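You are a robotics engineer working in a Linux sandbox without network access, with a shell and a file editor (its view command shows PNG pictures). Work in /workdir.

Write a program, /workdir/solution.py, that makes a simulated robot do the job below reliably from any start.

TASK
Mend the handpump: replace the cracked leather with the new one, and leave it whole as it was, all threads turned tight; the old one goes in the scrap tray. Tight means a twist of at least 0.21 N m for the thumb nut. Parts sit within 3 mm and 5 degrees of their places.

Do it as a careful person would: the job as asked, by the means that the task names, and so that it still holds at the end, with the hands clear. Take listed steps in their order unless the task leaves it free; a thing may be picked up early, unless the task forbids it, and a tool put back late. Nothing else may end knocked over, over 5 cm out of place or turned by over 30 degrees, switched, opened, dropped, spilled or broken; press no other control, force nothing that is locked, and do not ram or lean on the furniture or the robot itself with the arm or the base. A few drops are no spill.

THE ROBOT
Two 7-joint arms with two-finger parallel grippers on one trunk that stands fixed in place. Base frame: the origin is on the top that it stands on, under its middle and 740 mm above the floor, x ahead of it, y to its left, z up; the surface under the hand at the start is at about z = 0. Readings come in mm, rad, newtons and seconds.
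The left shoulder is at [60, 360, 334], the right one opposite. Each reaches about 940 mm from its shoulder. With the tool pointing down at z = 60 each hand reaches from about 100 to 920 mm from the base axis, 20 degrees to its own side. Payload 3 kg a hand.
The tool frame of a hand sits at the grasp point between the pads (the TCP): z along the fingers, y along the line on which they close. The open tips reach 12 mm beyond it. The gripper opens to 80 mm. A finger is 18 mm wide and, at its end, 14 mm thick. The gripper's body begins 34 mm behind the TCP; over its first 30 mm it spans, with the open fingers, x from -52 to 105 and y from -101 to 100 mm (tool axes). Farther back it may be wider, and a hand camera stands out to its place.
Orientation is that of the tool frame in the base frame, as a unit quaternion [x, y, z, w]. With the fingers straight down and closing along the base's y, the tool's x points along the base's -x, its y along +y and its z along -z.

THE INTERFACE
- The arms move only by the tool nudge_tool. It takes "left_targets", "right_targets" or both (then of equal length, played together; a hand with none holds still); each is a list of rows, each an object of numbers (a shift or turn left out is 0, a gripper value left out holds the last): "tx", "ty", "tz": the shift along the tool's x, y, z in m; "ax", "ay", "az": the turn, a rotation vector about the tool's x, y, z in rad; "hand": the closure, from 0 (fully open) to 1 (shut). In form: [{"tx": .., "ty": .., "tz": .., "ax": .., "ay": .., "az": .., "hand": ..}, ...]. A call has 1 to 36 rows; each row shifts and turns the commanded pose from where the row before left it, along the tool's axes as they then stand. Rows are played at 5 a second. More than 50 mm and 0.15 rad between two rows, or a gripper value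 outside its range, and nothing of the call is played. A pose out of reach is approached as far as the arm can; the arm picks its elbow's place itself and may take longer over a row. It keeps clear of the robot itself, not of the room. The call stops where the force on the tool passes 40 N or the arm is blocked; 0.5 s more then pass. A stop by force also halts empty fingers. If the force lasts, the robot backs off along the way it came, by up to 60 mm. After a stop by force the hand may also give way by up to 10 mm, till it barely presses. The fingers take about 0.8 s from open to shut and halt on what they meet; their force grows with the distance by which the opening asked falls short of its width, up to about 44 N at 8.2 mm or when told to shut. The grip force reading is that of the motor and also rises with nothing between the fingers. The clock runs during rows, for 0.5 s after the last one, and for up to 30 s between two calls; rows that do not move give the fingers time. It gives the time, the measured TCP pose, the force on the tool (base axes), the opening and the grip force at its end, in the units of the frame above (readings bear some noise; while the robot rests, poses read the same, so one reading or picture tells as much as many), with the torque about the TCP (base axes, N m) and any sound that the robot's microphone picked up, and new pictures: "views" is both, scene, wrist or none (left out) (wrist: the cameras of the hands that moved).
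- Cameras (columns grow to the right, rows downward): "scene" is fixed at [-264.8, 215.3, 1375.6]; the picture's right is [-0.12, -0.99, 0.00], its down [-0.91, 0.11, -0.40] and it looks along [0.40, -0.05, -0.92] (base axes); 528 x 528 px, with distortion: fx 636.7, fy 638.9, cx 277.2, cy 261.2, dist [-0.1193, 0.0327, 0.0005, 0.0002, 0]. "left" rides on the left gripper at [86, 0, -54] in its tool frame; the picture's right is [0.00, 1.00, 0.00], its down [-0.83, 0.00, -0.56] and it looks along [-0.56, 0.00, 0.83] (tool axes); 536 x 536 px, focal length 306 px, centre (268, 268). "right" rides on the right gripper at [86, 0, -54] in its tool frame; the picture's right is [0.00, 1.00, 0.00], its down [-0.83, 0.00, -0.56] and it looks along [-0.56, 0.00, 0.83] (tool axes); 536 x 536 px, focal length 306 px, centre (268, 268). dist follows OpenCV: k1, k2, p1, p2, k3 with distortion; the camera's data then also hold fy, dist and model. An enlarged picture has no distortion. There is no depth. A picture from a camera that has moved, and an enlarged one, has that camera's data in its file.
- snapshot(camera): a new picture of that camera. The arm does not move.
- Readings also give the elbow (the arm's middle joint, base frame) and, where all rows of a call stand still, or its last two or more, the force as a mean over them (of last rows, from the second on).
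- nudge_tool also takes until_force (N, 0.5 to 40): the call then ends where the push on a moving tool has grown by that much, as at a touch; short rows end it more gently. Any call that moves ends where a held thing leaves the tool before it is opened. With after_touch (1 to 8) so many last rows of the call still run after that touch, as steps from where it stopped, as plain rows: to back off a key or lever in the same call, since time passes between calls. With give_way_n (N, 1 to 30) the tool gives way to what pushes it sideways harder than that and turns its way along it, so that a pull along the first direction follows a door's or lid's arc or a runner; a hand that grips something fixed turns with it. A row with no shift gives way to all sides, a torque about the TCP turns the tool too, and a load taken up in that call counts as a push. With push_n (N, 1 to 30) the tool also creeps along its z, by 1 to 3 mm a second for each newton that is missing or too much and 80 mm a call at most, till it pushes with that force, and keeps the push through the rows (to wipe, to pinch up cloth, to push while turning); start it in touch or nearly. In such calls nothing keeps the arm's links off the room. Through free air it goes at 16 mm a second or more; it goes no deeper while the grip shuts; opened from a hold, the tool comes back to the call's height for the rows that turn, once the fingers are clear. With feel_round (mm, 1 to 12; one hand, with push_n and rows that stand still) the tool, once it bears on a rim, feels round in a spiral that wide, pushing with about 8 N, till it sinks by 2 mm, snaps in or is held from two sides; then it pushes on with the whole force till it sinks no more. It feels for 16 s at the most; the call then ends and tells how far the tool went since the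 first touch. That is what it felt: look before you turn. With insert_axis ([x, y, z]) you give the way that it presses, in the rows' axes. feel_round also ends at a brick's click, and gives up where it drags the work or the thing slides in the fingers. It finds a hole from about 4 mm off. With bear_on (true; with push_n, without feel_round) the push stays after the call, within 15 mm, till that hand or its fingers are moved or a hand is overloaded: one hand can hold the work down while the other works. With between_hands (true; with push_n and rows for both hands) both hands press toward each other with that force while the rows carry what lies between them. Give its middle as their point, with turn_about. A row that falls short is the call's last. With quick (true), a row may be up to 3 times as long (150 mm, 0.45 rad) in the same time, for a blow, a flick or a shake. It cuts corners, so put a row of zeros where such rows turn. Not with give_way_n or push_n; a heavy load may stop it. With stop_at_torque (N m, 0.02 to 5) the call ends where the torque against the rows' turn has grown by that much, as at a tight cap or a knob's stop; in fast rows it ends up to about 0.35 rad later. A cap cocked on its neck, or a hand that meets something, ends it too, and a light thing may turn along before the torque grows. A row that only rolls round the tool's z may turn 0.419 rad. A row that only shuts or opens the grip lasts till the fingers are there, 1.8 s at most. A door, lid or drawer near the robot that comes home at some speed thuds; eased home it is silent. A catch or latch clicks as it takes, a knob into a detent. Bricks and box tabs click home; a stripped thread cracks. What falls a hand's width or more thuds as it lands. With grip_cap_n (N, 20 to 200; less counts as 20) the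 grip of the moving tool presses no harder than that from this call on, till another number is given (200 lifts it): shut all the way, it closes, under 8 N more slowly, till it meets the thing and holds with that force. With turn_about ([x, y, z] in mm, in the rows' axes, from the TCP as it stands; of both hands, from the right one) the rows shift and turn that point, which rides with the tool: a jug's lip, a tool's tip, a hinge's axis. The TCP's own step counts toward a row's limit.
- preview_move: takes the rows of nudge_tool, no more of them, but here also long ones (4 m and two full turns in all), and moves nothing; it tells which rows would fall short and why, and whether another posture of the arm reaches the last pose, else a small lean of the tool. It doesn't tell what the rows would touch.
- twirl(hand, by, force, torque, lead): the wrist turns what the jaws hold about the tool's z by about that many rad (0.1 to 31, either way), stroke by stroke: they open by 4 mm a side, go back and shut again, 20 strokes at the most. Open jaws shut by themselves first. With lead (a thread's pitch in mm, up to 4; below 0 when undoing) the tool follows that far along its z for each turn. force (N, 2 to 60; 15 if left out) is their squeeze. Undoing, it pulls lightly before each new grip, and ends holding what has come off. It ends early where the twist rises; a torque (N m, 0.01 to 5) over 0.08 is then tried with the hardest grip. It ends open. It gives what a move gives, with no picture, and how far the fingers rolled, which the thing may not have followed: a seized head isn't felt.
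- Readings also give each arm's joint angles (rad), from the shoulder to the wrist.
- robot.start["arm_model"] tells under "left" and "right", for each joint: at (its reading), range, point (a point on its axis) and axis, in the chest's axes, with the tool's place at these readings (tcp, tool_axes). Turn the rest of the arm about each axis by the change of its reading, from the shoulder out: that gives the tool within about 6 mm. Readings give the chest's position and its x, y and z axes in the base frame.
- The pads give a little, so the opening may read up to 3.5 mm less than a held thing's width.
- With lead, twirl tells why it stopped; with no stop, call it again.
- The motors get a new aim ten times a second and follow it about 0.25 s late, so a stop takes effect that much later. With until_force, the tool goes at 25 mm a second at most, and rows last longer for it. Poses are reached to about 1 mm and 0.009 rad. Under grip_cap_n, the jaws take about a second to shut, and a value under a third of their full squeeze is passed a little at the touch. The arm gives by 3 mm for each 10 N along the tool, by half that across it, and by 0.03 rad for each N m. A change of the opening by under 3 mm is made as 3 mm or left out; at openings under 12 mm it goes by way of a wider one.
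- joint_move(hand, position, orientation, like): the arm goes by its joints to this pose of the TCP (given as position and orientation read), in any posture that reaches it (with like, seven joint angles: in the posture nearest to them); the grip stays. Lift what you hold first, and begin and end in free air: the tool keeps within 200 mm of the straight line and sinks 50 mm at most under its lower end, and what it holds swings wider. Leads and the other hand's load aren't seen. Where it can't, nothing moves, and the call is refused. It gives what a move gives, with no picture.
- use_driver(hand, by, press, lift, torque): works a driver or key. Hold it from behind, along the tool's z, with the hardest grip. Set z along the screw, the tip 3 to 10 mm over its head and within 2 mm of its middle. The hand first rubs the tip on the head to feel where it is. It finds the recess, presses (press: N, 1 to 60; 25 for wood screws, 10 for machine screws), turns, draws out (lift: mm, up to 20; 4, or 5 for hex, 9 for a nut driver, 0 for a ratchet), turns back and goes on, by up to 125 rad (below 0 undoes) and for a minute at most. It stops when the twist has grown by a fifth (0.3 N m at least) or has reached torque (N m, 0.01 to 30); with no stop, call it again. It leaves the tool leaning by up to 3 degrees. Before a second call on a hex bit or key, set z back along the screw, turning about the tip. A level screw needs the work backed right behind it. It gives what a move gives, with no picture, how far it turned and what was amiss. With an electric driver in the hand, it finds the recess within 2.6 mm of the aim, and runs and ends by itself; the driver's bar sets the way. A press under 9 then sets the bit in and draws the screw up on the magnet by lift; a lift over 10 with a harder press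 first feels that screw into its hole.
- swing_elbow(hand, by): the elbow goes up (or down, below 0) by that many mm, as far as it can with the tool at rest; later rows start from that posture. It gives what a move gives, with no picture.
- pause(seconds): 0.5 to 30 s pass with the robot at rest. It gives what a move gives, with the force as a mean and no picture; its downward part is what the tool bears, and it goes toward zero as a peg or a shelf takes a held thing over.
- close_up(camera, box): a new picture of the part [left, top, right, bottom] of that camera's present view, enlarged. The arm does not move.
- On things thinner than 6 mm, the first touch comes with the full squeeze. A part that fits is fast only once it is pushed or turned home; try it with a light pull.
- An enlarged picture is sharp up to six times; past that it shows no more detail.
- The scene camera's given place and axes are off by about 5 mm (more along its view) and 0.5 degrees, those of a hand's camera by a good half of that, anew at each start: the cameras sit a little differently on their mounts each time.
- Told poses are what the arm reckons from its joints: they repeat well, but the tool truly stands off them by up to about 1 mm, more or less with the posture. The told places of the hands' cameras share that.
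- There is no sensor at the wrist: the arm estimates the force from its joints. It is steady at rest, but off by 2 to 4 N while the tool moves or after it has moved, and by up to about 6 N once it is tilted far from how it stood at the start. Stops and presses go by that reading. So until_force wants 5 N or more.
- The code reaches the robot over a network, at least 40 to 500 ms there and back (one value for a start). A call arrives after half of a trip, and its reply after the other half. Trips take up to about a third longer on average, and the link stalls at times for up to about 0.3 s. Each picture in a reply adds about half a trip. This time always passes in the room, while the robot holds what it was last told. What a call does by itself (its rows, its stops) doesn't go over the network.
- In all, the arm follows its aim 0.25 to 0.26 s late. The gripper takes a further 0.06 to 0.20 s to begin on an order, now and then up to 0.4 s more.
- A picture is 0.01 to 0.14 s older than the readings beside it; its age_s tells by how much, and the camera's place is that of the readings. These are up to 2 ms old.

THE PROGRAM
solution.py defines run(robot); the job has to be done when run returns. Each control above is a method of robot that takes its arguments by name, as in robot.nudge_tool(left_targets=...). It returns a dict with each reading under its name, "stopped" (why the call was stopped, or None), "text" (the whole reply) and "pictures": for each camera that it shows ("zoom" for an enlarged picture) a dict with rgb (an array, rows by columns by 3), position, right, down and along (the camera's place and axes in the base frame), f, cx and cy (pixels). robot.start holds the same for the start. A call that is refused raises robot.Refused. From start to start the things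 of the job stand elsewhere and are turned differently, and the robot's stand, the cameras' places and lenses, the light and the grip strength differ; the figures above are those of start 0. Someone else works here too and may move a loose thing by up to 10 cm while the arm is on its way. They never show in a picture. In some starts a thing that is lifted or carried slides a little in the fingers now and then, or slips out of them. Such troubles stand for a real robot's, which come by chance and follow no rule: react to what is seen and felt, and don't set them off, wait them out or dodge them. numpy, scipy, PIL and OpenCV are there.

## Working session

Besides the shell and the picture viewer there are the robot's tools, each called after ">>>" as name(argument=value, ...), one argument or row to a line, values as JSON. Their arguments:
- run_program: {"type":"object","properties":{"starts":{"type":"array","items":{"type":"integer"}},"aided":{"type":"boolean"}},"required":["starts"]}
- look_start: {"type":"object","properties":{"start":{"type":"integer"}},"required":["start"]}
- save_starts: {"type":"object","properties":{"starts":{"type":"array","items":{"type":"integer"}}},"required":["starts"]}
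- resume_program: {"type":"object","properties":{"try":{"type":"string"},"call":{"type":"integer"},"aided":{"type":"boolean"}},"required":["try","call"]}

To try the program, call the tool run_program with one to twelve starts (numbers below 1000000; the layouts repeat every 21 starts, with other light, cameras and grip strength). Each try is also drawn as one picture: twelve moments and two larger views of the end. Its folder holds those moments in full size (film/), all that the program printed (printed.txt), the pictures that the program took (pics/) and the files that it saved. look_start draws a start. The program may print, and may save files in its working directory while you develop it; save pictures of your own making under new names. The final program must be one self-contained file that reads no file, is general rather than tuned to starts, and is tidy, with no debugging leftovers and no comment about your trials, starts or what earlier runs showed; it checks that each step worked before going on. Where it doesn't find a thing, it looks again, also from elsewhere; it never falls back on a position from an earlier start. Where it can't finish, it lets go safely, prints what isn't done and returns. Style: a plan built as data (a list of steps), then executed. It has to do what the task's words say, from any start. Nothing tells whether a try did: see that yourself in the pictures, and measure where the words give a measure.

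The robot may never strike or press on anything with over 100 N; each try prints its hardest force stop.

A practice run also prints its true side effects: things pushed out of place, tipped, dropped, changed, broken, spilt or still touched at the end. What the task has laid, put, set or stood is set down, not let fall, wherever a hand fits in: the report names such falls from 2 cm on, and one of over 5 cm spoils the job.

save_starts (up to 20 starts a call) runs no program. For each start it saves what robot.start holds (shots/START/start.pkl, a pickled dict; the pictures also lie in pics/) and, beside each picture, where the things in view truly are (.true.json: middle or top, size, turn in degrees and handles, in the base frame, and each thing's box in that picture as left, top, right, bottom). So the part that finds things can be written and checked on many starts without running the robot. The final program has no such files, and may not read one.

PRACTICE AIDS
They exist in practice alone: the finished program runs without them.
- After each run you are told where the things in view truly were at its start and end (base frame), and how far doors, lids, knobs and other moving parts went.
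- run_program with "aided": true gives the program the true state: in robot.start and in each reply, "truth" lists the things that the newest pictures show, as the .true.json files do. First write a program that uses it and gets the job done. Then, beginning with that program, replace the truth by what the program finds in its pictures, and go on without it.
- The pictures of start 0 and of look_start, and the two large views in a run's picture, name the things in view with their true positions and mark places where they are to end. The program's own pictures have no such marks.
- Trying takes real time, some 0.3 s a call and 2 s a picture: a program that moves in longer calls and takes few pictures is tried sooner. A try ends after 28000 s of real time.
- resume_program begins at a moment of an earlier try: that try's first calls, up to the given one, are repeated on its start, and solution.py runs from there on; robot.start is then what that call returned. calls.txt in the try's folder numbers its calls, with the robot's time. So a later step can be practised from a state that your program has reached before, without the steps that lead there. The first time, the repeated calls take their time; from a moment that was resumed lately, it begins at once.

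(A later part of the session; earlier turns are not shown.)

```bash
cd /workdir; ls src dev; wc -l src/*; cat src/h_job.py
```

```text
dev:
a.txt
bad_0.pkl
bad_14.pkl
build.py
dims.py
drop.py
dropn.py
drops.pkl
e1.py
e2.py
e3.py
ed.py
exp1.py
exp2.py
exp3.py
exp4.py
exp5.py
exp6.py
exp7.py
f.sh
final_v5.py
fingercal.py
g.sh
geo.py
harness.py
keep
kin.py
lg.sh
lib0.py
m0.png
m1.png
m2.png
m3.png
mont.py
ortho.py
ov.py
pio.py
prev1.pkl
prev2.pkl
reach.py
rep.py
src_v1
src_v2
src_v3
src_v4
src_v6
src_v7
src_v8
src_v9
summ.py
t1.py
t10.py
t11.py
t12.py
t13.py
t14.py
t15.py
t16.py
t17.py
t18.py
t19.py
t2.py
t20.py
t21.py
t22.py
t23.py
t24.py
t25.py
t26.py
t27.py
t28.py
t29.py
t3.py
t30.py
t31.py
t32.py
t33.py
t34.py
t35.py
t36.py
t37.py
t4.py
t40.py
t41.py
t42.py
t43.py
t44.py
t45.py
t46.py
t47.py
t48.py
t49.py
t5.py
t50.py
t51.py
t52.py
t53.py
t54.py
t55.py
t56.py
t57.py
t58.py
t59.py
t5a.txt
t5b.txt
t6.py
t7.py
t8.py
t9.py
v.jpg
vis.py
x1.py
x2.py
x3.py
x4.py
x5.py
x6.py
x7.py
x8.py

src:
a_geometry.py
b_edges.py
c_vision.py
d_things.py
e_arms.py
f_routes.py
g_scene.py
h_job.py
  189 src/a_geometry.py
   74 src/b_edges.py
  178 src/c_vision.py
  202 src/d_things.py
  346 src/e_arms.py
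  175 src/f_routes.py
  281 src/g_scene.py
  474 src/h_job.py
 1919 total


# ----------------------------------------------------------------------------------------- the job

PITCH, TURNS = 1.25, 6.
TIGHT, WANTED_TWIST = .21, .33
# The tilts, with their costs, from which a nut that is let go settles more nearly upright.
TIPPING = (5., 0.), (15., 0.), (26., 1.), (105., 4.), (115., 5.)
FINGER_ROOM = 16.
ATTEMPTS = 16
LEEWAYS = 0., 0., 6., 6., 12., 12.


class Job(Scene):
    """The handling.  `busy` names the arm and the thing that it is at, `ends` the ends of its route,
    `held` the lifted thing's pose in the tool's frame, and `middle` the middle of the strokes at a nut."""

    def __init__(self, robot):
        super().__init__(robot)
        self.busy = self.ends = self.held = self.middle = None
        self.turns, self.twists, self.loose = {}, {}, set()
        self.trued = False

    # Picking up, carrying and setting down

    def takings(self, arm, name, hold, T, leeway):
        kind = THINGS[name][0]
        room = self.room(arm, hold.opening, name, (), leeway)
        with_thing = self.room(arm, hold.opening, name, placed(T, kind.solids), leeway)
        return room, takings(arm, room, with_thing, hold, grips_on(kind, hold, T))

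    def is_clear(self, arm, name, way):
        room = self.room(arm, self.hold(name).opening, name, (), max(LEEWAYS))
        return room.follow(arm.joints[None], np.array([way]))[1][0] > 0

    def arrive(self, arm, name, first, last, way):
        """Go to the first posture of a way, if there is a path back from its last; stay if the way is then in reach."""
        opening, blamed = self.hold(name).opening, way[-3]
        try:
            arm.go([opening])
            self.room(arm, opening, name).path(last, PARKED)
            blamed = way[2]
            self.travel(arm, first)
            arm.stance = stance_of(arm.aim, way[0][3])
            if self.is_clear(arm, name, way) and arm.reaches(way[1:]):
                return True
            blamed = way[-3 if arm.reaches(way[1:4]) else 2]
        except Trouble as why:
            print(why)
        arm.shunned.append(blamed)
        self.rest(PARKED)
        return False

    def routes(self, name, near, fars, leeway=0., wanted=1):
        """For each arm, the routes of a thing between the pose `near` and one of `fars`."""
        kind, hold = THINGS[name][0], hold_for(name, near)
        if hold is LEATHER_HOLD and self.on_studs(name, near):
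            hold = LEATHER_ON_STUDS
        self.rest(PARKED)
        return [find_routes(arm, *self.takings(arm, name, hold, near, leeway), kind, hold, fars, wanted) for arm in self.arms]

    def start_route(self, name, near, fars, inward=False):
        """Bring an arm to the gate of a route from `near` to one of `fars`, or back; returns the arm or None."""
        for leeway in LEEWAYS:
            options = [routes[0] for routes in self.routes(name, near, fars, leeway) if routes]
            for _, arm, *ends in sorted(options, key=lambda route: route.cost):
                self.ends = source, goal = ends[::-1] if inward else ends
                way = [source.gate, backed(source.grip, GATE - 15), source.grip, source.lifted, source.over,
                       source.via, goal.over, goal.grip, backed(goal.grip, GATE), goal.gate]
                if self.arrive(arm, name, source.posture, goal.posture, way):
                    return arm
        return None

    def reach_for(self, arm, name, T, planned):
        """From the gate, bring the open jaws round a thing; returns its pose in the tool's frame."""
        kind, hold, seen = THINGS[name][0], self.hold(name), self.at[name]
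        found = self.examine([arm], name, seen, 1.4)
        if found.share < FOUND:
            self.lost.add(name)
            raise Trouble(f'the {name} is not where it was')
        self.note_pose(name, found.pose)
        if apart(found.pose, seen)[1] > 20:
            raise Trouble(f'the {name} lies otherwise than it seemed')
        aimed = found.pose @ inverse(seen) @ T
        if self.seated(name) and (kind is not NUT or name in self.felt):
            aimed = T @ level(0, -.7 * (kind is PUMP), 0)
        grip = stance_for(aimed, inverse(tool_pose(planned)) @ T, planned[3])
        self.busy = arm, name
        arm.go([backed(grip, GATE - 15)], grip_cap_n=hold.force)
        why = arm.move([grip], step=5., until_force=12.)
        if why not in (None, 'out of reach') or np.linalg.norm(arm.pose[:3, 3] - grip[:3]) > hold.tolerance:
            raise Trouble(f'the fingers do not get round the {name}')
        return inverse(arm.pose) @ aimed

    def has_hold(self, arm, name):
        low, high = self.hold(name).widths
        return low < arm.width < high

    def check_grip(self, arm, name):
        if not self.has_hold(arm, name):
            self.lost.add(name)
            raise Trouble(f'the jaws do not hold the {name}')

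    def pick_up(self, arm, name, source):
        held = self.reach_for(arm, name, source.pose, source.grip)
        arm.go([0., 0.])
        self.check_grip(arm, name)
        self.held, gripping = held, arm.stance
        if arm.feel(raised(gripping, min(self.hold(name).rise, 27)), 22. if name == 'pump' else 16., step=3.):
            arm.pause(1.)
            self.check_grip(arm, name)
            arm.lower(gripping, 0.)
            self.held = None
            self.loose.discard(name)
            raise Trouble(f'the {name} does not come free')
        arm.go([source.lifted], step=10.)

    def deliver(self, arm, name, source, goal):
        """From anywhere on a route, carry the held thing to its goal and put it down."""
        way = [source.lifted, source.over, source.via, goal.over, goal.lifted]
        passed = [(leg, s) for leg in range(1, len(way)) for s in between(way[leg - 1], way[leg], 5., 2.)]
        leg, s = min(passed, key=lambda item: sum(apart(tool_pose(item[1]), arm.aim)))
        arm.stance = stance_of(arm.aim, s[3])
        arm.go(way[leg:], step=18., swing=6.)
        self.look_at_held(arm, name)
        (self.thread_on if self.on_studs(name, goal.pose) else self.set_down)(arm, name, goal)

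    def look_at_held(self, arm, name):
        self.check_grip(arm, name)
        view = (THINGS[name][0] is NUT and arm.look(arm.pose[:3, 3], 42)) or arm.look()
        self.held = self.see_held(arm, name, self.held, view)
        return view

    def set_down(self, arm, name, goal):
        target = stance_for(goal.pose, self.held, goal.grip[3])
        if np.abs(target - goal.grip)[3:].max() > 8 and not self.is_clear(arm, name, [arm.stance, raised(target, 33), target]):
            target = goal.grip
        arm.go([raised(target, 33)], step=10.)
        if arm.lower(target, 8.) > (30 if name in self.dropped else 14):
            arm.go([goal.lifted], step=10.)
            raise Trouble(f'the {name} did not come to rest')
        self.check_grip(arm, name)
        self.laid(name, pose((arm.pose @ self.held - goal.pose)[:3, 3] * [1, 1, 0]) @ goal.pose)

    def thread_on(self, arm, name, goal):
        """Lower the held thing over the studs; where it meets them, look again and try a little to one side."""
        is_nut, base = THINGS[name][0] is NUT, self.at['base']
        clear = STUD_TOP - SEATS[name][2, 3]

        def over_seat(height, aside=(0, 0)):
            skew = np.degrees(narrowing(arm.width) * self.held[1, 0] * self.held[1, 1])
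            return stance_for(base @ level(*aside, height, skew) @ SEATS[name], self.held, goal.grip[3])
        for aside in ((0, 0), (0, 0), (1.2, 0), (-1.2, 0), (0, 1.2), (0, -1.2), (2.4, 0), (-2.4, 0)):
            arm.go([over_seat(clear + 6)], step=8.)
            view = self.look_at_held(arm, name)
            if is_nut:
                arm.go([over_seat(clear + 5, aside)] + [over_seat(clear + 2, aside)] * 2, step=5.)
                arm.feel_round()
            else:
                base = self.see_base(arm, name, self.held, view)
                arm.go([over_seat(clear + 5, aside)] * 2, step=5.)
                arm.lower(over_seat(0, aside))
            height = arm.pose[2, 3] - over_seat(0)[2]
            if height < THREAD * is_nut + 4:
                self.check_grip(arm, name)
                return self.laid(name, self.rests_on_studs(name))
            arm.go([raised(arm.stance, clear + 6 - height)], step=4.)
        arm.go([goal.lifted], step=10.)
        raise Trouble(f'the {name} does not go over the studs')

    def laid(self, name, T):
        self.at[name], self.held = T, None
        self.dropped.discard(name)
        if tilt_of(T) > ASKEW:
            self.lost.add(name)
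            self.dropped.add(name)

    def let_go(self):
        """Open and draw back; from a thing that has slipped, level at first, so as not to hook it."""
        arm, name = self.busy
        hold = self.hold(name)
        s = arm.stance if self.middle is None else np.r_[arm.stance[:3], self.middle[3:]]
        self.busy = self.held = self.middle = None
        opening = max(hold.opening, min(arm.width, hold.widths[1]) + 8)
        arm.go([opening, opening])
        arm.move([s, raised(backed(s, 30), -22. * (name in self.lost)), backed(s, GATE), gate_of(s, hold)], step=15.)

    def carry(self, name, near, fars, inward=False):
        """Carry a thing from `near` to one of `fars`, or the other way; tells whether an arm had a route."""
        arm = self.start_route(name, near, fars, inward)
        if arm:
            self.pick_up(arm, name, self.ends[0])
            self.deliver(arm, name, *self.ends)
            self.let_go()
        return bool(arm)

    def give_up(self, arm, name):
        """Note that a thing has to be searched for under the hand; if it still hangs in the jaws, lower it till it is borne."""
        self.at[name], self.held = level(*arm.pose[:2, 3], 0, yaw_of(arm.pose @ self.held)), None
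        self.lost.add(name)
        self.dropped.add(name)
        if arm.width > 4:
            arm.move([raised(arm.stance, -arm.stance[2])], step=4., until_force=10.)
            arm.forget_aim()

    def make_safe(self):
        """After a trouble: take what is lifted back, or else on to its goal, and draw the hand away."""
        if not self.busy:
            return
        arm, name = self.busy
        arm.shunned.append(arm.stance)
        ways = [1, -1]
        while self.held is not None:
            arm.pause(1.5)
            try:
                if ways and self.has_hold(arm, name):
                    self.deliver(arm, name, *self.ends[::ways.pop()])
                else:
                    self.give_up(arm, name)
            except Trouble as why:
                print(why)
        self.let_go()

    # The nuts

    def reach_nut(self, name):
        """Bring a hand round a nut on its stud: the arm, its stance over the seat, and half its stroke."""
        self.rest(PARKED)
        for leeway in LEEWAYS:
            options = [(taking, arm) for arm in self.arms for taking in self.takings(arm, name, NUT_TURNING, self.seat(name), leeway)[1][:1]]
            for (_, (_, s, half, _), posture, _), arm in sorted(options, key=lambda option: option[0].cost):
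                way = [gate_of(s, NUT_TURNING), s] + [raised(swung(s, k * half), h) for k, h in ((-1, 0), (1, 0), (1, 11), (-1, 11))]
                if self.arrive(arm, name, posture, posture, way):
                    self.reach_for(arm, name, self.at[name], raised(s, self.at[name][2, 3] - NUT_SEAT))
                    return arm, self.feel_centre(arm, name, half), half
        raise Trouble(f'neither arm has a way to turn the {name}')

    def feel_centre(self, arm, name, half):
        """Grip a nut on its stud from two sides; each grip draws the hand to the nut's middle."""
        s = self.middle = arm.stance
        lines = []
        for angle in (half, -half):
            arm.go([NUT_HOLD.opening, swung(s, angle), swung(s, angle), 0., 0.])
            self.check_grip(arm, name)
            lines.append([*arm.pose[:2, 1], arm.pose[:2, 1] @ arm.pose[:2, 3]])
        lines = np.array(lines)
        s = np.r_[np.linalg.solve(lines[:, :2], lines[:, 2]), NUT_SEAT + NUT_HOLD.height, s[3:]]
        self.note_stud(name, s)
        return s

    def on_thread(self, name, s, angle, press=0.):
        """The stance at an angle from s, at the height to which the nut has been turned."""
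        return raised(swung(s, angle), np.clip(PITCH * self.turns[name], 0, THREAD) - press)

    def comes_up(self, arm, way):
        """Follow a way that ends gripping a nut, and pull lightly; tells whether the nut came along."""
        pulled = raised(way[-1], 3.)
        arm.go([*way, pulled, pulled, pulled], swing=8.5)
        return arm.pose[2, 3] > way[-1][2] + 1.6

    def undo(self, name):
        """Turn a nut till it is off its thread, and leave it on the stud."""
        arm, s, half = self.reach_nut(name)
        self.turns.setdefault(name, 0.)
        way = [self.on_thread(name, s, -half)]
        while self.turns[name] < 2 * TURNS:
            self.turns[name] += half / 180
            end = self.on_thread(name, s, half)
            free = self.comes_up(arm, way + [0., end])
            self.check_grip(arm, name)
            self.at[name] = pose((end[2] - s[2]) * UP) @ self.seat(name)
            if free:
                self.turns[name], self.at[name] = TURNS, self.rests_on_studs(name)
                self.loose.add(name)
                arm.go([end])
                return self.let_go()
            way = [end, NUT_HOLD.opening] + [self.on_thread(name, s, -half)] * 2
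        raise Trouble(f'the {name} does not come off')

    def stroke(self, arm, name, s, half):
        """Make a tightening stroke in short turns: the torques read, and whether the jaws were forced apart."""
        torques, widths = [], [arm.width]
        for angle in np.linspace(half, -half, 7)[1:]:
            arm.go([self.on_thread(name, s, angle, .4)] * 3)
            torques.append(arm.read('wrist_torque')[2])
            widths.append(arm.width)
        return np.array(torques), (widths - np.minimum.accumulate(widths)).max() > .45

    def regrip(self, arm, name, s, half, *more):
        """Go back with open jaws to the beginning of a tightening stroke, grip, and go on as told."""
        arm.go([NUT_HOLD.opening] + [self.on_thread(name, s, half)] * 2 + [0., *more], swing=8.5)
        self.turns[name] -= half / 180
        self.check_grip(arm, name)

    def run_down(self, arm, name, s, half):
        """Press and turn a nut till its thread holds against a pull, then turn it to one turn above its seat."""
        for _ in range(int(270 / half)):
            self.regrip(arm, name, s, half, self.on_thread(name, s, half, 1.5), self.on_thread(name, s, -half, 1.8))
            end = self.on_thread(name, s, -half)
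            loose = self.comes_up(arm, [end])
            arm.go([end])
            if not loose:
                break
            self.turns[name] = TURNS
        else:
            raise Trouble(f'the thread of the {name} does not catch')
        while self.turns[name] > 1:
            self.regrip(arm, name, s, half, self.on_thread(name, s, -half, .7))
        self.at[name] = self.seat(name)

    def tighten(self, name):
        """Turn a nut till it has stood still in three strokes; undo it if that happens far above its seat.

        The torque reading alone is too rough to tell: the ribs of the nut have to force the jaws apart as well.
        """
        if not self.seated(name):
            return self.put_on(name)
        arm, s, half = self.reach_nut(name)
        self.run_down(arm, name, s, half)
        arm.go([NUT_HOLD.opening] + [self.on_thread(name, s, half)] * 2, swing=8.5)
        idle, stands = self.stroke(arm, name, s, half)[0].mean(), []
        while self.turns[name] > -4 and len(stands) < 3:
            self.regrip(arm, name, s, half)
            torques, forced = self.stroke(arm, name, s, half)
            if forced and torques.max() - idle > WANTED_TWIST:
                stands.append((self.turns[name], torques.max() - idle))
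        self.turns[name] = 0.
        self.let_go()
        if len(stands) < 3:
            raise Trouble(f'the {name} does not come to a stand')
        if stands[0][0] > .4:
            return self.undo(name)
        self.twists[name] = np.median([twist for _, twist in stands])

    # The steps

    def find_things(self, *names):
        for arm in self.arms:
            arm.calibrate()
        if 'base' not in self.at:
            self.survey(['handpump'])
            found = self.at.pop('handpump')
            self.at['base'] = best(self.examine(self.arms, 'handpump', found @ level(0, 0, 0, yaw)) for yaw in (0, 180)).pose
            for name in ('pump', 'cracked leather', 'right nut', 'left nut'):
                self.at[name] = self.seat(name)
        self.survey(names)

    def true_cameras(self):
        """Set both cameras by the base, whose place is known by touch."""
        for arm in self.arms:
            found = self.examine([arm], 'base', self.at['base'], 2.)
            if found.share > FOUND:
                arm.true_camera(apply(found.pose, 22 * UP), apply(self.at['base'], 22 * UP))
        self.trued = True

    def spots(self, name):
        """Free spots for a thing, off the lanes from the base to the tray and to what is yet to be fetched."""
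        ends = {'tray', 'new leather', *self.dropped} - {name}
        lanes = [rod(self.at['base'][:3, 3] + UP, self.at[end][:3, 3] * [1, 1, 0], 1.)._replace(swell=60.) for end in ends]
        return free_spots(THINGS[name][0], self.screens(name), lanes, self.at[name])

    def handy(self, name, spots, goal):
        """Those of the spots from where an arm can carry a thing to its goal."""
        routes = itertools.chain(*self.routes(name, goal, spots, wanted=60))
        return sorted(((route.far.pose, route.cost) for route in routes), key=lambda far: far[1])

    def choices(self, name, goal):
        """Lists of poses in which to lay a thing down, the best list first.  What is overturned is tipped back by stages."""
        kind, T, spots = THINGS[name][0], self.at[name], self.spots(name)
        if kind is NUT and tilt_of(T) > ASKEW:
            stages = [(lying(tilt), more) for tilt, more in TIPPING if tilt < max(tilt_of(T) - 20, 6)]
            tipped = [(spot @ lie, cost + more) for spot, cost in spots for lie, more in stages]
            moved = [(spot @ lying(tilt_of(T)), cost) for spot, cost in spots]
            yield tipped
            yield [far for far in moved[:150:7] if any(self.routes(name, far[0], tipped))]
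            yield moved
        elif self.hold(name) is LEATHER_PINCH:
            for lie in pose(FINGER_ROOM * UP) @ edgewise(70), edgewise(90):
                yield [(spot @ lie, cost) for spot, cost in spots]
        else:
            if not self.seated(name):
                yield self.handy(name, spots, goal)
            yield spots

    def lay_aside(self, name, goal=None):
        """Lay a thing on a free spot of the bench; if no arm has a way to it, move its nearest neighbour instead."""
        if THINGS[name][0] is NUT and self.seated(name) and name not in self.loose:
            return self.undo(name)
        distance = {other: apart(self.at[other], self.at[name])[0] for other in SEATS if other == name or self.at[other][2, 3] < 2}
        for thing in sorted((other for other in distance if distance[other] < 250), key=distance.get):
            choices = self.choices(thing, goal if thing == name and goal is not None else self.rests_on_studs(thing))
            if any(fars and self.carry(thing, self.at[thing], fars) for fars in choices):
                return None
        raise Trouble(f'neither arm has a way to carry the {name}')

    def scrap(self, name):
        T = self.at[name]
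        fars = [(self.at['tray'] @ level(0, 0, TRAY_FLOOR, way + yaw), abs(yaw) / 30)
                for yaw in sorted(range(-24, 25, 6), key=abs) for way in (0, 180)]
        if self.hold(name) is LEATHER_PINCH or not self.carry(name, T, fars):
            self.lay_aside(name, fars[0][0])

    def put_on(self, name):
        T = self.at[name]
        fars = [(T @ level(0, 0, 0, yaw), 0.) for yaw in (range(0, 360, 10) if THINGS[name][0] is NUT else [0])]
        if tilt_of(T) > ASKEW or not self.carry(name, self.rests_on_studs(name), fars, inward=True):
            self.lay_aside(name)

    # The checks

    def are_found(self, *names):
        return all(name in self.at and name not in self.lost for name in names)

    def are_trued(self):
        return self.trued

    def is_undone(self, name):
        return name in self.loose

    def is_aside(self, name):
        return self.at[name][2, 3] < 2 and tilt_of(self.at[name]) < ASKEW

    def is_in_tray(self, name):
        return (np.abs(apply(inverse(self.at['tray']) @ self.at[name], PLATE[0])) < [101, 56, 55]).all()

    def is_seated(self, name):
        return self.seated(name) and (THINGS[name][0] is NUT or apart(self.at[name], self.seat(name))[1] < 90)

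    def is_tight(self, name):
        return self.twists.get(name, 0.) > TIGHT and self.seated(name)

    def perform(self, step):
        """Do a step, look at the outcome, and go on till its check holds."""
        for attempt in range(ATTEMPTS + 1):
            try:
                self.make_safe()
                if attempt or self.lost or not self.at:
                    self.survey([name for name in self.at if name != 'base' and (name in step.things or not self.seated(name))])
                if step.check(self, *step.things):
                    return True
                if attempt < ATTEMPTS:
                    step.action(self, *step.things)
            except Trouble as why:
                print(f'{step.title}: {why}')
        return False


Step = namedtuple('Step', 'title action check things')
PLAN = [
    Step('find the things', Job.find_things, Job.are_found, ['tray', 'new leather', 'leaflet']),
    Step('undo the right nut', Job.undo, Job.is_undone, ['right nut']),
    Step('true the cameras', Job.true_cameras, Job.are_trued, []),
    Step('lay the right nut aside', Job.lay_aside, Job.is_aside, ['right nut']),
    Step('undo the left nut', Job.undo, Job.is_undone, ['left nut']),
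    Step('lay the left nut aside', Job.lay_aside, Job.is_aside, ['left nut']),
    Step('lift off the pump', Job.lay_aside, Job.is_aside, ['pump']),
    Step('put the cracked leather in the scrap tray', Job.scrap, Job.is_in_tray, ['cracked leather']),
    Step('lay the new leather on the base', Job.put_on, Job.is_seated, ['new leather']),
    Step('put the pump back', Job.put_on, Job.is_seated, ['pump']),
    Step('put the left nut on', Job.put_on, Job.is_seated, ['left nut']),
    Step('turn the left nut tight', Job.tighten, Job.is_tight, ['left nut']),
    Step('put the right nut on', Job.put_on, Job.is_seated, ['right nut']),
    Step('turn the right nut tight', Job.tighten, Job.is_tight, ['right nut']),
    Step('see that the cracked leather is still in the tray', Job.scrap, Job.is_in_tray, ['cracked leather']),
]


def run(robot):
    job = Job(robot)
    for number, step in enumerate(PLAN):
        if not job.perform(step):
            print('Not done:', '; '.join(later.title for later in PLAN[number:]))
            return
    print('Done. Twist in N m:', ', '.join(f'{name} {twist:.2f}' for name, twist in job.twists.items()))
```

```bash
cd /workdir; cat src/g_scene.py
```

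```text
# ---------------------------------------------------------------------------------- what is where

FOUND, SURE, PLAIN = .55, .7, .8
NUT_LIES = [(0., 0.), (180., 0.)] + [(90., yaw) for yaw in range(0, 360, 30)]


def best(fits, guess=None):
    return max(fits, key=lambda found: found.evidence, default=Fit(guess, 0, 0))


def settled(solids, poses, points):
    """The poses let down from the height of the studs till one of the points meets the bench or a solid."""
    spots = riding(poses, np.array(points, float))
    corner = spots[..., :2].min((0, 1))
    cells = np.rint((spots[..., :2] - corner) / 4).astype(int)
    grid = corner + 4 * np.moveaxis(np.indices(cells.max((0, 1)) + 1), 0, -1)
    tops = np.max([z * (solids.distance(np.insert(grid, 2, z, axis=2)) < 1.6) for z in np.arange(4., 100., 4.)], 0)
    poses = poses.copy()
    poses[:, 2, 3] += (tops[cells[..., 0], cells[..., 1]] - spots[..., 2]).max(1)
    return poses


def distinct(poses, points, count):
    """The first few poses that put the points in clearly different places."""
    chosen = []
    for T in poses:
        if len(chosen) < count and all(np.abs(apply(T - other, points)).max() > 18 for other in chosen):
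            chosen.append(T)
    return chosen


class Scene:
    """The arms and the things: `at` holds their poses, `lost` those that have to be searched for,
    `dropped` those that fell or toppled, and `felt` the places at which the studs were felt."""

    def __init__(self, robot):
        self.arms = [Arm(robot, side) for side in SIDES]
        self.at, self.felt = {}, {}
        self.lost, self.dropped = set(), set()

    def seat(self, name):
        return self.at['base'] @ SEATS[name]

    def hold(self, name):
        return hold_for(name, self.at[name])

    def rests_on_studs(self, name):
        """The pose of a thing that is put over the studs and let go."""
        return pose(THREAD * (THINGS[name][0] is NUT) * UP) @ self.seat(name)

    def on_studs(self, name, T):
        off = inverse(self.seat(name)) @ T
        return np.linalg.norm(off[:2, 3]) < 10 and -6 < off[2, 3] < THREAD + 3 and tilt_of(T) < ASKEW

    def seated(self, name):
        return name in SEATS and name in self.at and name not in self.lost and self.on_studs(name, self.at[name])

    def note_stud(self, name, place):
        """Set the base, and what sits on it, by the places at which its studs were felt."""
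        self.felt[name] = np.r_[place[:2], 0.]
        if len(self.felt) == 2:
            line = self.felt['right nut'] - self.felt['left nut']
            change = level(*sum(self.felt.values()) / 2, np.degrees(np.arctan2(line[1], line[0]))) @ inverse(self.at['base'])
        else:
            change = pose((self.felt[name] - self.seat(name)[:3, 3]) * [1, 1, 0])
        for part in [part for part in self.at if self.seated(part)] + ['base']:
            self.at[part] = change @ self.at[part]

    def solids(self, *but, swell=0.):
        return MAST + [s for name, T in self.at.items() if name not in but for s in placed(T, THINGS[name][0].solids, swell)]

    def screens(self, *but):
        return self.solids(*but) + [s for arm in self.arms for s in foot_solids(arm.chain.points[0, 1])]

    # Going about

    def room(self, arm, opening, but=None, more=(), leeway=0.):
        other = self.arms[arm is self.arms[0]]
        robot = [*mast_fence(leeway), *foot_fence(other.chain.points[0, 1], leeway),
                 *placed(np.eye(4), other.chain.solids(other.joints), 13. - leeway / 2)]
        leaflet = (placed(self.at['leaflet'], LEAFLET.solids, 14. - leeway / 2) if 'leaflet' in self.at
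                   else [block((140, -2000, 0), (2000, 2000, 275))])
        return Room(arm.chain, [BENCH, *WALLS, *robot, *leaflet, *more, *self.solids(but, 'leaflet', swell=3.)], opening, leeway)

    def travel(self, arm, posture):
        """Take an arm to a posture; where the robot goes otherwise than planned, plan anew by way of a freer one."""
        room = self.room(arm, arm.width)
        for attempt in range(6):
            before = arm.joints
            if arm.travel(room.path(before, posture)):
                return
            if attempt or np.abs(arm.joints - before).max() < .01:
                arm.travel(room.path(arm.joints, room.freest(arm.joints + RANDOM.normal(0, .25, (60, 7)))))
        raise Trouble(f'the {arm.side} arm does not get there')

    def rest(self, posture):
        for arm in sorted(self.arms, key=lambda arm: arm.pose[2, 3]):
            if max(apart(arm.pose, arm.chain.shape(posture)[0][0])) > 4:
                self.travel(arm, posture)

    # Seeing

    def fit_standing(self, views, name, guess, wider=1.):
        """A thing's pose at the height and tilt of the guess, by the view that shows it best."""
        kind, foot = THINGS[name][0], level(*guess[:3, 3])
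        spin = 0. if kind is NUT and abs(guess[2, 2]) > .99 else 25. if kind is NUT else 5. * wider
        pivot = inverse(guess) @ foot
        fits = [fit([view], about(kind, pivot), foot, (6 * wider, 6 * wider, 0, 0, 0, spin), (5, 5, .01, .01, .01, .01 + spin),
                    self.screens(name)) for view in views]
        good = [found for found in fits if found.evidence > 0] or [best(fits, foot)]
        return Fit(best(good).pose @ inverse(pivot), sum(f.found for f in good), sum(f.missed for f in good))

    def fit_thing(self, views, name, guess, wider=1.):
        """Refine a thing's pose.  What has fallen may lie askew, and a nut in any of its stable ways."""
        kind = THINGS[name][0]
        if kind is not NUT and tilt_of(guess) > ASKEW:
            spans = np.array([6, 6, 6, 10, 6, 6])
            guess, wider = fit(views, kind, guess, wider * spans, spans, self.screens(name)).pose, .4
        found = self.fit_standing(views, name, guess, wider)
        if kind is NUT and (name in self.dropped or found.share < PLAIN) and not self.on_studs(name, guess):
            return best(self.fit_standing(views, name, footing(guess) @ level(0, 0, 0, yaw) @ lying(tilt), wider)
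                        for tilt, yaw in NUT_LIES)
        return found

    def examine(self, arms, name, guess, wider=1.):
        """Fit a thing in enlarged pictures; of the new leather, also tell which way its hinge points."""
        points = apply(guess, THINGS[name][0].edges(1e6 * UP)[:, :3])
        centre = (points.min(0) + points.max(0)) / 2
        radius = np.linalg.norm(points - centre, axis=1).max() + 16 * wider
        views = list(filter(None, (arm.look(centre, radius) for arm in arms)))
        found = self.fit_thing(views, name, guess, wider)
        if name == 'new leather' and sum(hinge_side(view, found.pose) for view in views) < -.05:
            return found._replace(pose=found.pose @ level(0, 0, 0, 180))
        return found

    def fallen_poses(self, name, views, count=50000):
        """The likeliest poses of a fallen thing that lies on or against something near where it fell, or upside down."""
        kind, poses = THINGS[name][0], []
        above = level(*self.at[name][:2, 3], 30)
        for roll, spread in [(0, 0)] if kind is NUT else [(0, 20), (140, 6), (-140, 6)]:
            places = nudged(above, RANDOM.uniform(-1, 1, (count, 6)) * [130, 130, 0, 0, 0, 90 * (kind is not NUT)])
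            tilts = RANDOM.normal([0, 0, 0, roll, 0, 0], [0, 0, 0, spread, .6 * spread, 0], (count, 6))
            batch = settled(Solids(self.screens(name)), places @ nudged(np.eye(4), tilts), [(0, 0, 0)] if kind is NUT else LEATHER_TIPS)
            scores = sum(Probe(view, kind, above @ pose(axes=turn('x', roll)), []).contrast(batch, 6.) for view in views)
            poses += distinct(batch[np.argsort(-scores)[:400]], PLATE[0], 10 if spread > 10 else 4)
        return poses

    def resting(self, name, T):
        """A pose that is about level and close above or below a support, put flat on that."""
        flat = settled(Solids(self.screens(name)), level(*T[:3, 3], yaw_of(T))[None], [(0, 0, 0)])[0]
        return flat if name in SEATS and tilt_of(T) < ASKEW and abs(flat[2, 3] - T[2, 3]) < 8 else T

    def toppled_poses(self, views):
        """The poses in which the pump covers most of the brass in the views, each also turned by half."""
        maps = [view.brass(placed(np.eye(4), self.screens('pump', 'tray'), 4.)) for view in views]

        def cover(poses, blur):
            spots = riding(poses, PUMP_BRASS)
            return sum(bilinear(cv2.GaussianBlur(brass, (0, 0), blur), view.project(spots)).mean(1)
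                       for view, brass in zip(views, maps)) + np.minimum(spots[..., 2].min(1), 0) / 50
        poses = []
        for view, brass in 2 * list(zip(views, maps)):
            odds = cv2.blur(brass, (9, 9)).ravel().astype(float).clip(.01) ** 4
            rays = view.rays(np.c_[np.divmod(RANDOM.choice(len(odds), 30000, p=odds / odds.sum()), brass.shape[1])[::-1]])
            batch = np.tile(np.eye(4), (30000, 1, 1))
            batch[:, :3, :3] = Rotation.from_euler('ZXZ', RANDOM.random((30000, 3)) * [360, 100, 360], degrees=True).as_matrix()
            batch[:, :3, 3] = view.eye + rays * (view.eye[2] - RANDOM.uniform(25, 150, (30000, 1))) / np.maximum(-rays[:, 2:], .2)
            batch = batch @ level(0, 0, -60)
            poses.append(batch[np.argsort(-cover(batch, 6.))[:80]])
        poses = np.concatenate(poses)
        for size in np.geomspace(12, 1.5, 14):
            trials = poses[:, None] @ nudged(np.eye(4), np.r_[np.zeros((1, 6)), RANDOM.normal(0, size, (39, 6))])
            scores = cover(trials.reshape(-1, 4, 4), max(size / 2, 1.)).reshape(-1, 40)
            poses = trials[np.arange(len(poses)), scores.argmax(1)]
        return [T @ level(0, 0, 0, yaw) for T in distinct(poses[np.argsort(-scores.max(1))], PUMP_BRASS, 8) for yaw in (0, 180)]

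    def credit(self, name, found):
        """The evidence for a pose.  A leather's counts less if it is askew, and far less if nothing bears it on some side."""
        if THINGS[name][1] is not LEATHER_HOLD or tilt_of(found.pose) < .5:
            return found.evidence
        points = apply(found.pose, np.r_[PLATE[0], LEATHER_TIPS])
        gaps = np.minimum(Solids(self.screens(name)).distance(points), points[:, 2])
        contacts = points[gaps < gaps.min() + 5] - found.pose[:3, 3]
        return found.evidence * (.9 if (contacts @ heading(np.arange(0, 360, 10)).T).max(0).min() > -8 else .5)

    def guesses(self, name, views):
        """Rough poses in which the views may show a thing."""
        kind = THINGS[name][0]
        known, inner = Solids(self.screens(name)), kind.edges(1e6 * UP)[:, :3] * [.85, .85, 1] + UP
        guesses = [T for T in search(views, kind, (-120, -560), (620, 640), 0.)
                   if (known.distance(apply(T, inner)) > 0).mean() > .95][:6]
        if name in SEATS:
            guesses = [settled(known, T[None], [(0, 0, 0)])[0] for T in guesses]
        if name in self.at:
            guesses += [self.at[name]]
        if name in self.dropped:
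            guesses += [self.rests_on_studs(name)] + ([] if kind is PUMP else self.fallen_poses(name, views))
        return guesses + (self.toppled_poses(views) if kind is PUMP else [])

    def seek(self, name, arms, views):
        """Search the whole bench for a thing.  The bare base has a leather's outline, so more is asked of a fit there."""
        kind = THINGS[name][0]
        taken = [self.at[other][:2, 3] for other in SEATS if other in self.at.keys() - self.lost - {name} and not self.seated(other)]
        rough = [(self.fit_standing if kind is NUT else self.fit_thing)(views, name, T, 1.5) for T in self.guesses(name, views)]
        rough = [self.resting(name, found.pose) for found in sorted(rough, key=lambda found: -self.credit(name, found))
                 if found.share > .35 and all(np.linalg.norm(found.pose[:2, 3] - place) > 22 for place in taken)]
        if THINGS[name][1] is LEATHER_HOLD and name in self.dropped:
            rough = [self.resting(name, T @ face) for T in rough for face in LEATHER_FACES]
        fits = [self.examine(arms, name, T) for T in distinct(rough, [(0, 0, 0), (0, 0, 22)], 6 if name in self.dropped else 3)]
        fits = [found for found in fits if found.evidence >= 10
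                and found.share > (SURE if name in SEATS and self.on_studs(name, found.pose) else FOUND)]
        if fits:
            self.note_pose(name, max(fits, key=lambda found: self.credit(name, found)).pose)
            self.lost.discard(name)
        return bool(fits)

    def note_pose(self, name, T):
        """Note where a thing was seen; if it sits on the studs, they tell that better than a picture."""
        if name in SEATS and self.on_studs(name, T):
            turned = THINGS[name][0] is not NUT and abs(wrap(yaw_of(T) - yaw_of(self.seat(name)))) > 90
            T = self.at[name] if self.seated(name) else self.rests_on_studs(name) @ level(0, 0, 0, 180 * turned)
        self.at[name] = T

    def still_there(self, name, views):
        found = self.fit_standing(views, name, self.at[name])
        if found.missed and (found.share < SURE or THINGS[name][0] is NUT):
            found = self.examine(self.arms, name, self.at[name])
        if found.share > FOUND:
            self.note_pose(name, found.pose)
        return found.share > FOUND or not found.missed

    def survey(self, names):
        """Check from the resting arms that things are where they were, and search for those that are not."""
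        self.rest(LOOKOUT)
        views = [arm.look() for arm in self.arms]
        self.lost.update(name for name in names if name not in self.at)
        for name in sorted(names, key=lambda name: name in self.lost):
            if name not in self.lost and self.still_there(name, views):
                continue
            if self.seek(name, self.arms, views) or name not in self.lost:
                continue
            if name in SEATS and name in self.at:
                self.dropped.add(name)
            if not self.seek(name, self.arms, views) and not self.look_around(name):
                raise Trouble(f'the {name} is not to be seen')

    def look_around(self, name):
        """Search for a thing from other places over the bench."""
        for arm, sign in zip(self.arms, (1, -1)):
            for x, y in ((290, 100), (200, 20), (440, 150), (420, 380)):
                Q, _ = self.room(arm, arm.width).postures(np.array([stance((x, sign * y, 400), 180, -25)]), 20)
                if len(Q):
                    self.travel(arm, Q[awkwardness(Q).argmin()])
                    if self.seek(name, [arm], [arm.look()]):
                        self.rest(LOOKOUT)
                        return True
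            self.rest(LOOKOUT)
        return False

    def see_held(self, arm, name, held, view):
        """The pose of a held thing in the tool's frame as the view shows it, or `held` if it does not."""
        kind, hold = THINGS[name][0], self.hold(name)
        jaws = level(*arm.pose[:3, 3], arm.stance[3])
        pivot = inverse(arm.pose @ held) @ jaws
        shape = squashed(about(kind, pivot), arm.width) if hold is LEATHER_HOLD else about(kind, pivot)
        free = np.array([.5, .5, 1, 0, 0, 0] if kind is NUT else 6 * [1])
        slack = .01 + free * [2, .7, 1.5, 1, 3, 2]
        kept = fit([view], shape, jaws, free * [1.5, .5, 1.5, 0, 2, 2], slack, self.screens(name))
        slides = [(0, 0, -depth, 0, 0, 0) for depth in (0, 7, 14)] + [(0, 0, 0, 0, a, 0) for a in (-40, -20, 20, 40) if kind is PUMP]
        slid = best(fit([view], shape, T, free * [6, 1, 4, 2, 12, 12], 2.5 * slack, self.screens(name))
                    for T in nudged(jaws, np.array(slides, float)))
        found = slid if slid.evidence > kept.evidence + 8 else kept
        return inverse(arm.pose) @ found.pose @ inverse(pivot) if found.share > SURE else held

    def see_base(self, arm, name, held, view):
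        """The base as a view shows it that also shows the held thing, so that the errors of both cancel."""
        screens = self.screens(name, 'base') + placed(arm.pose @ held, THINGS[name][0].solids)
        found = fit([view], BASE, self.at['base'], (2, 2, 0, 0, 0, 0), (1.5, 1.5, .3, .01, .01, .5), screens)
        return found.pose if found.share > SURE and found.found > 20 else self.at['base']
```

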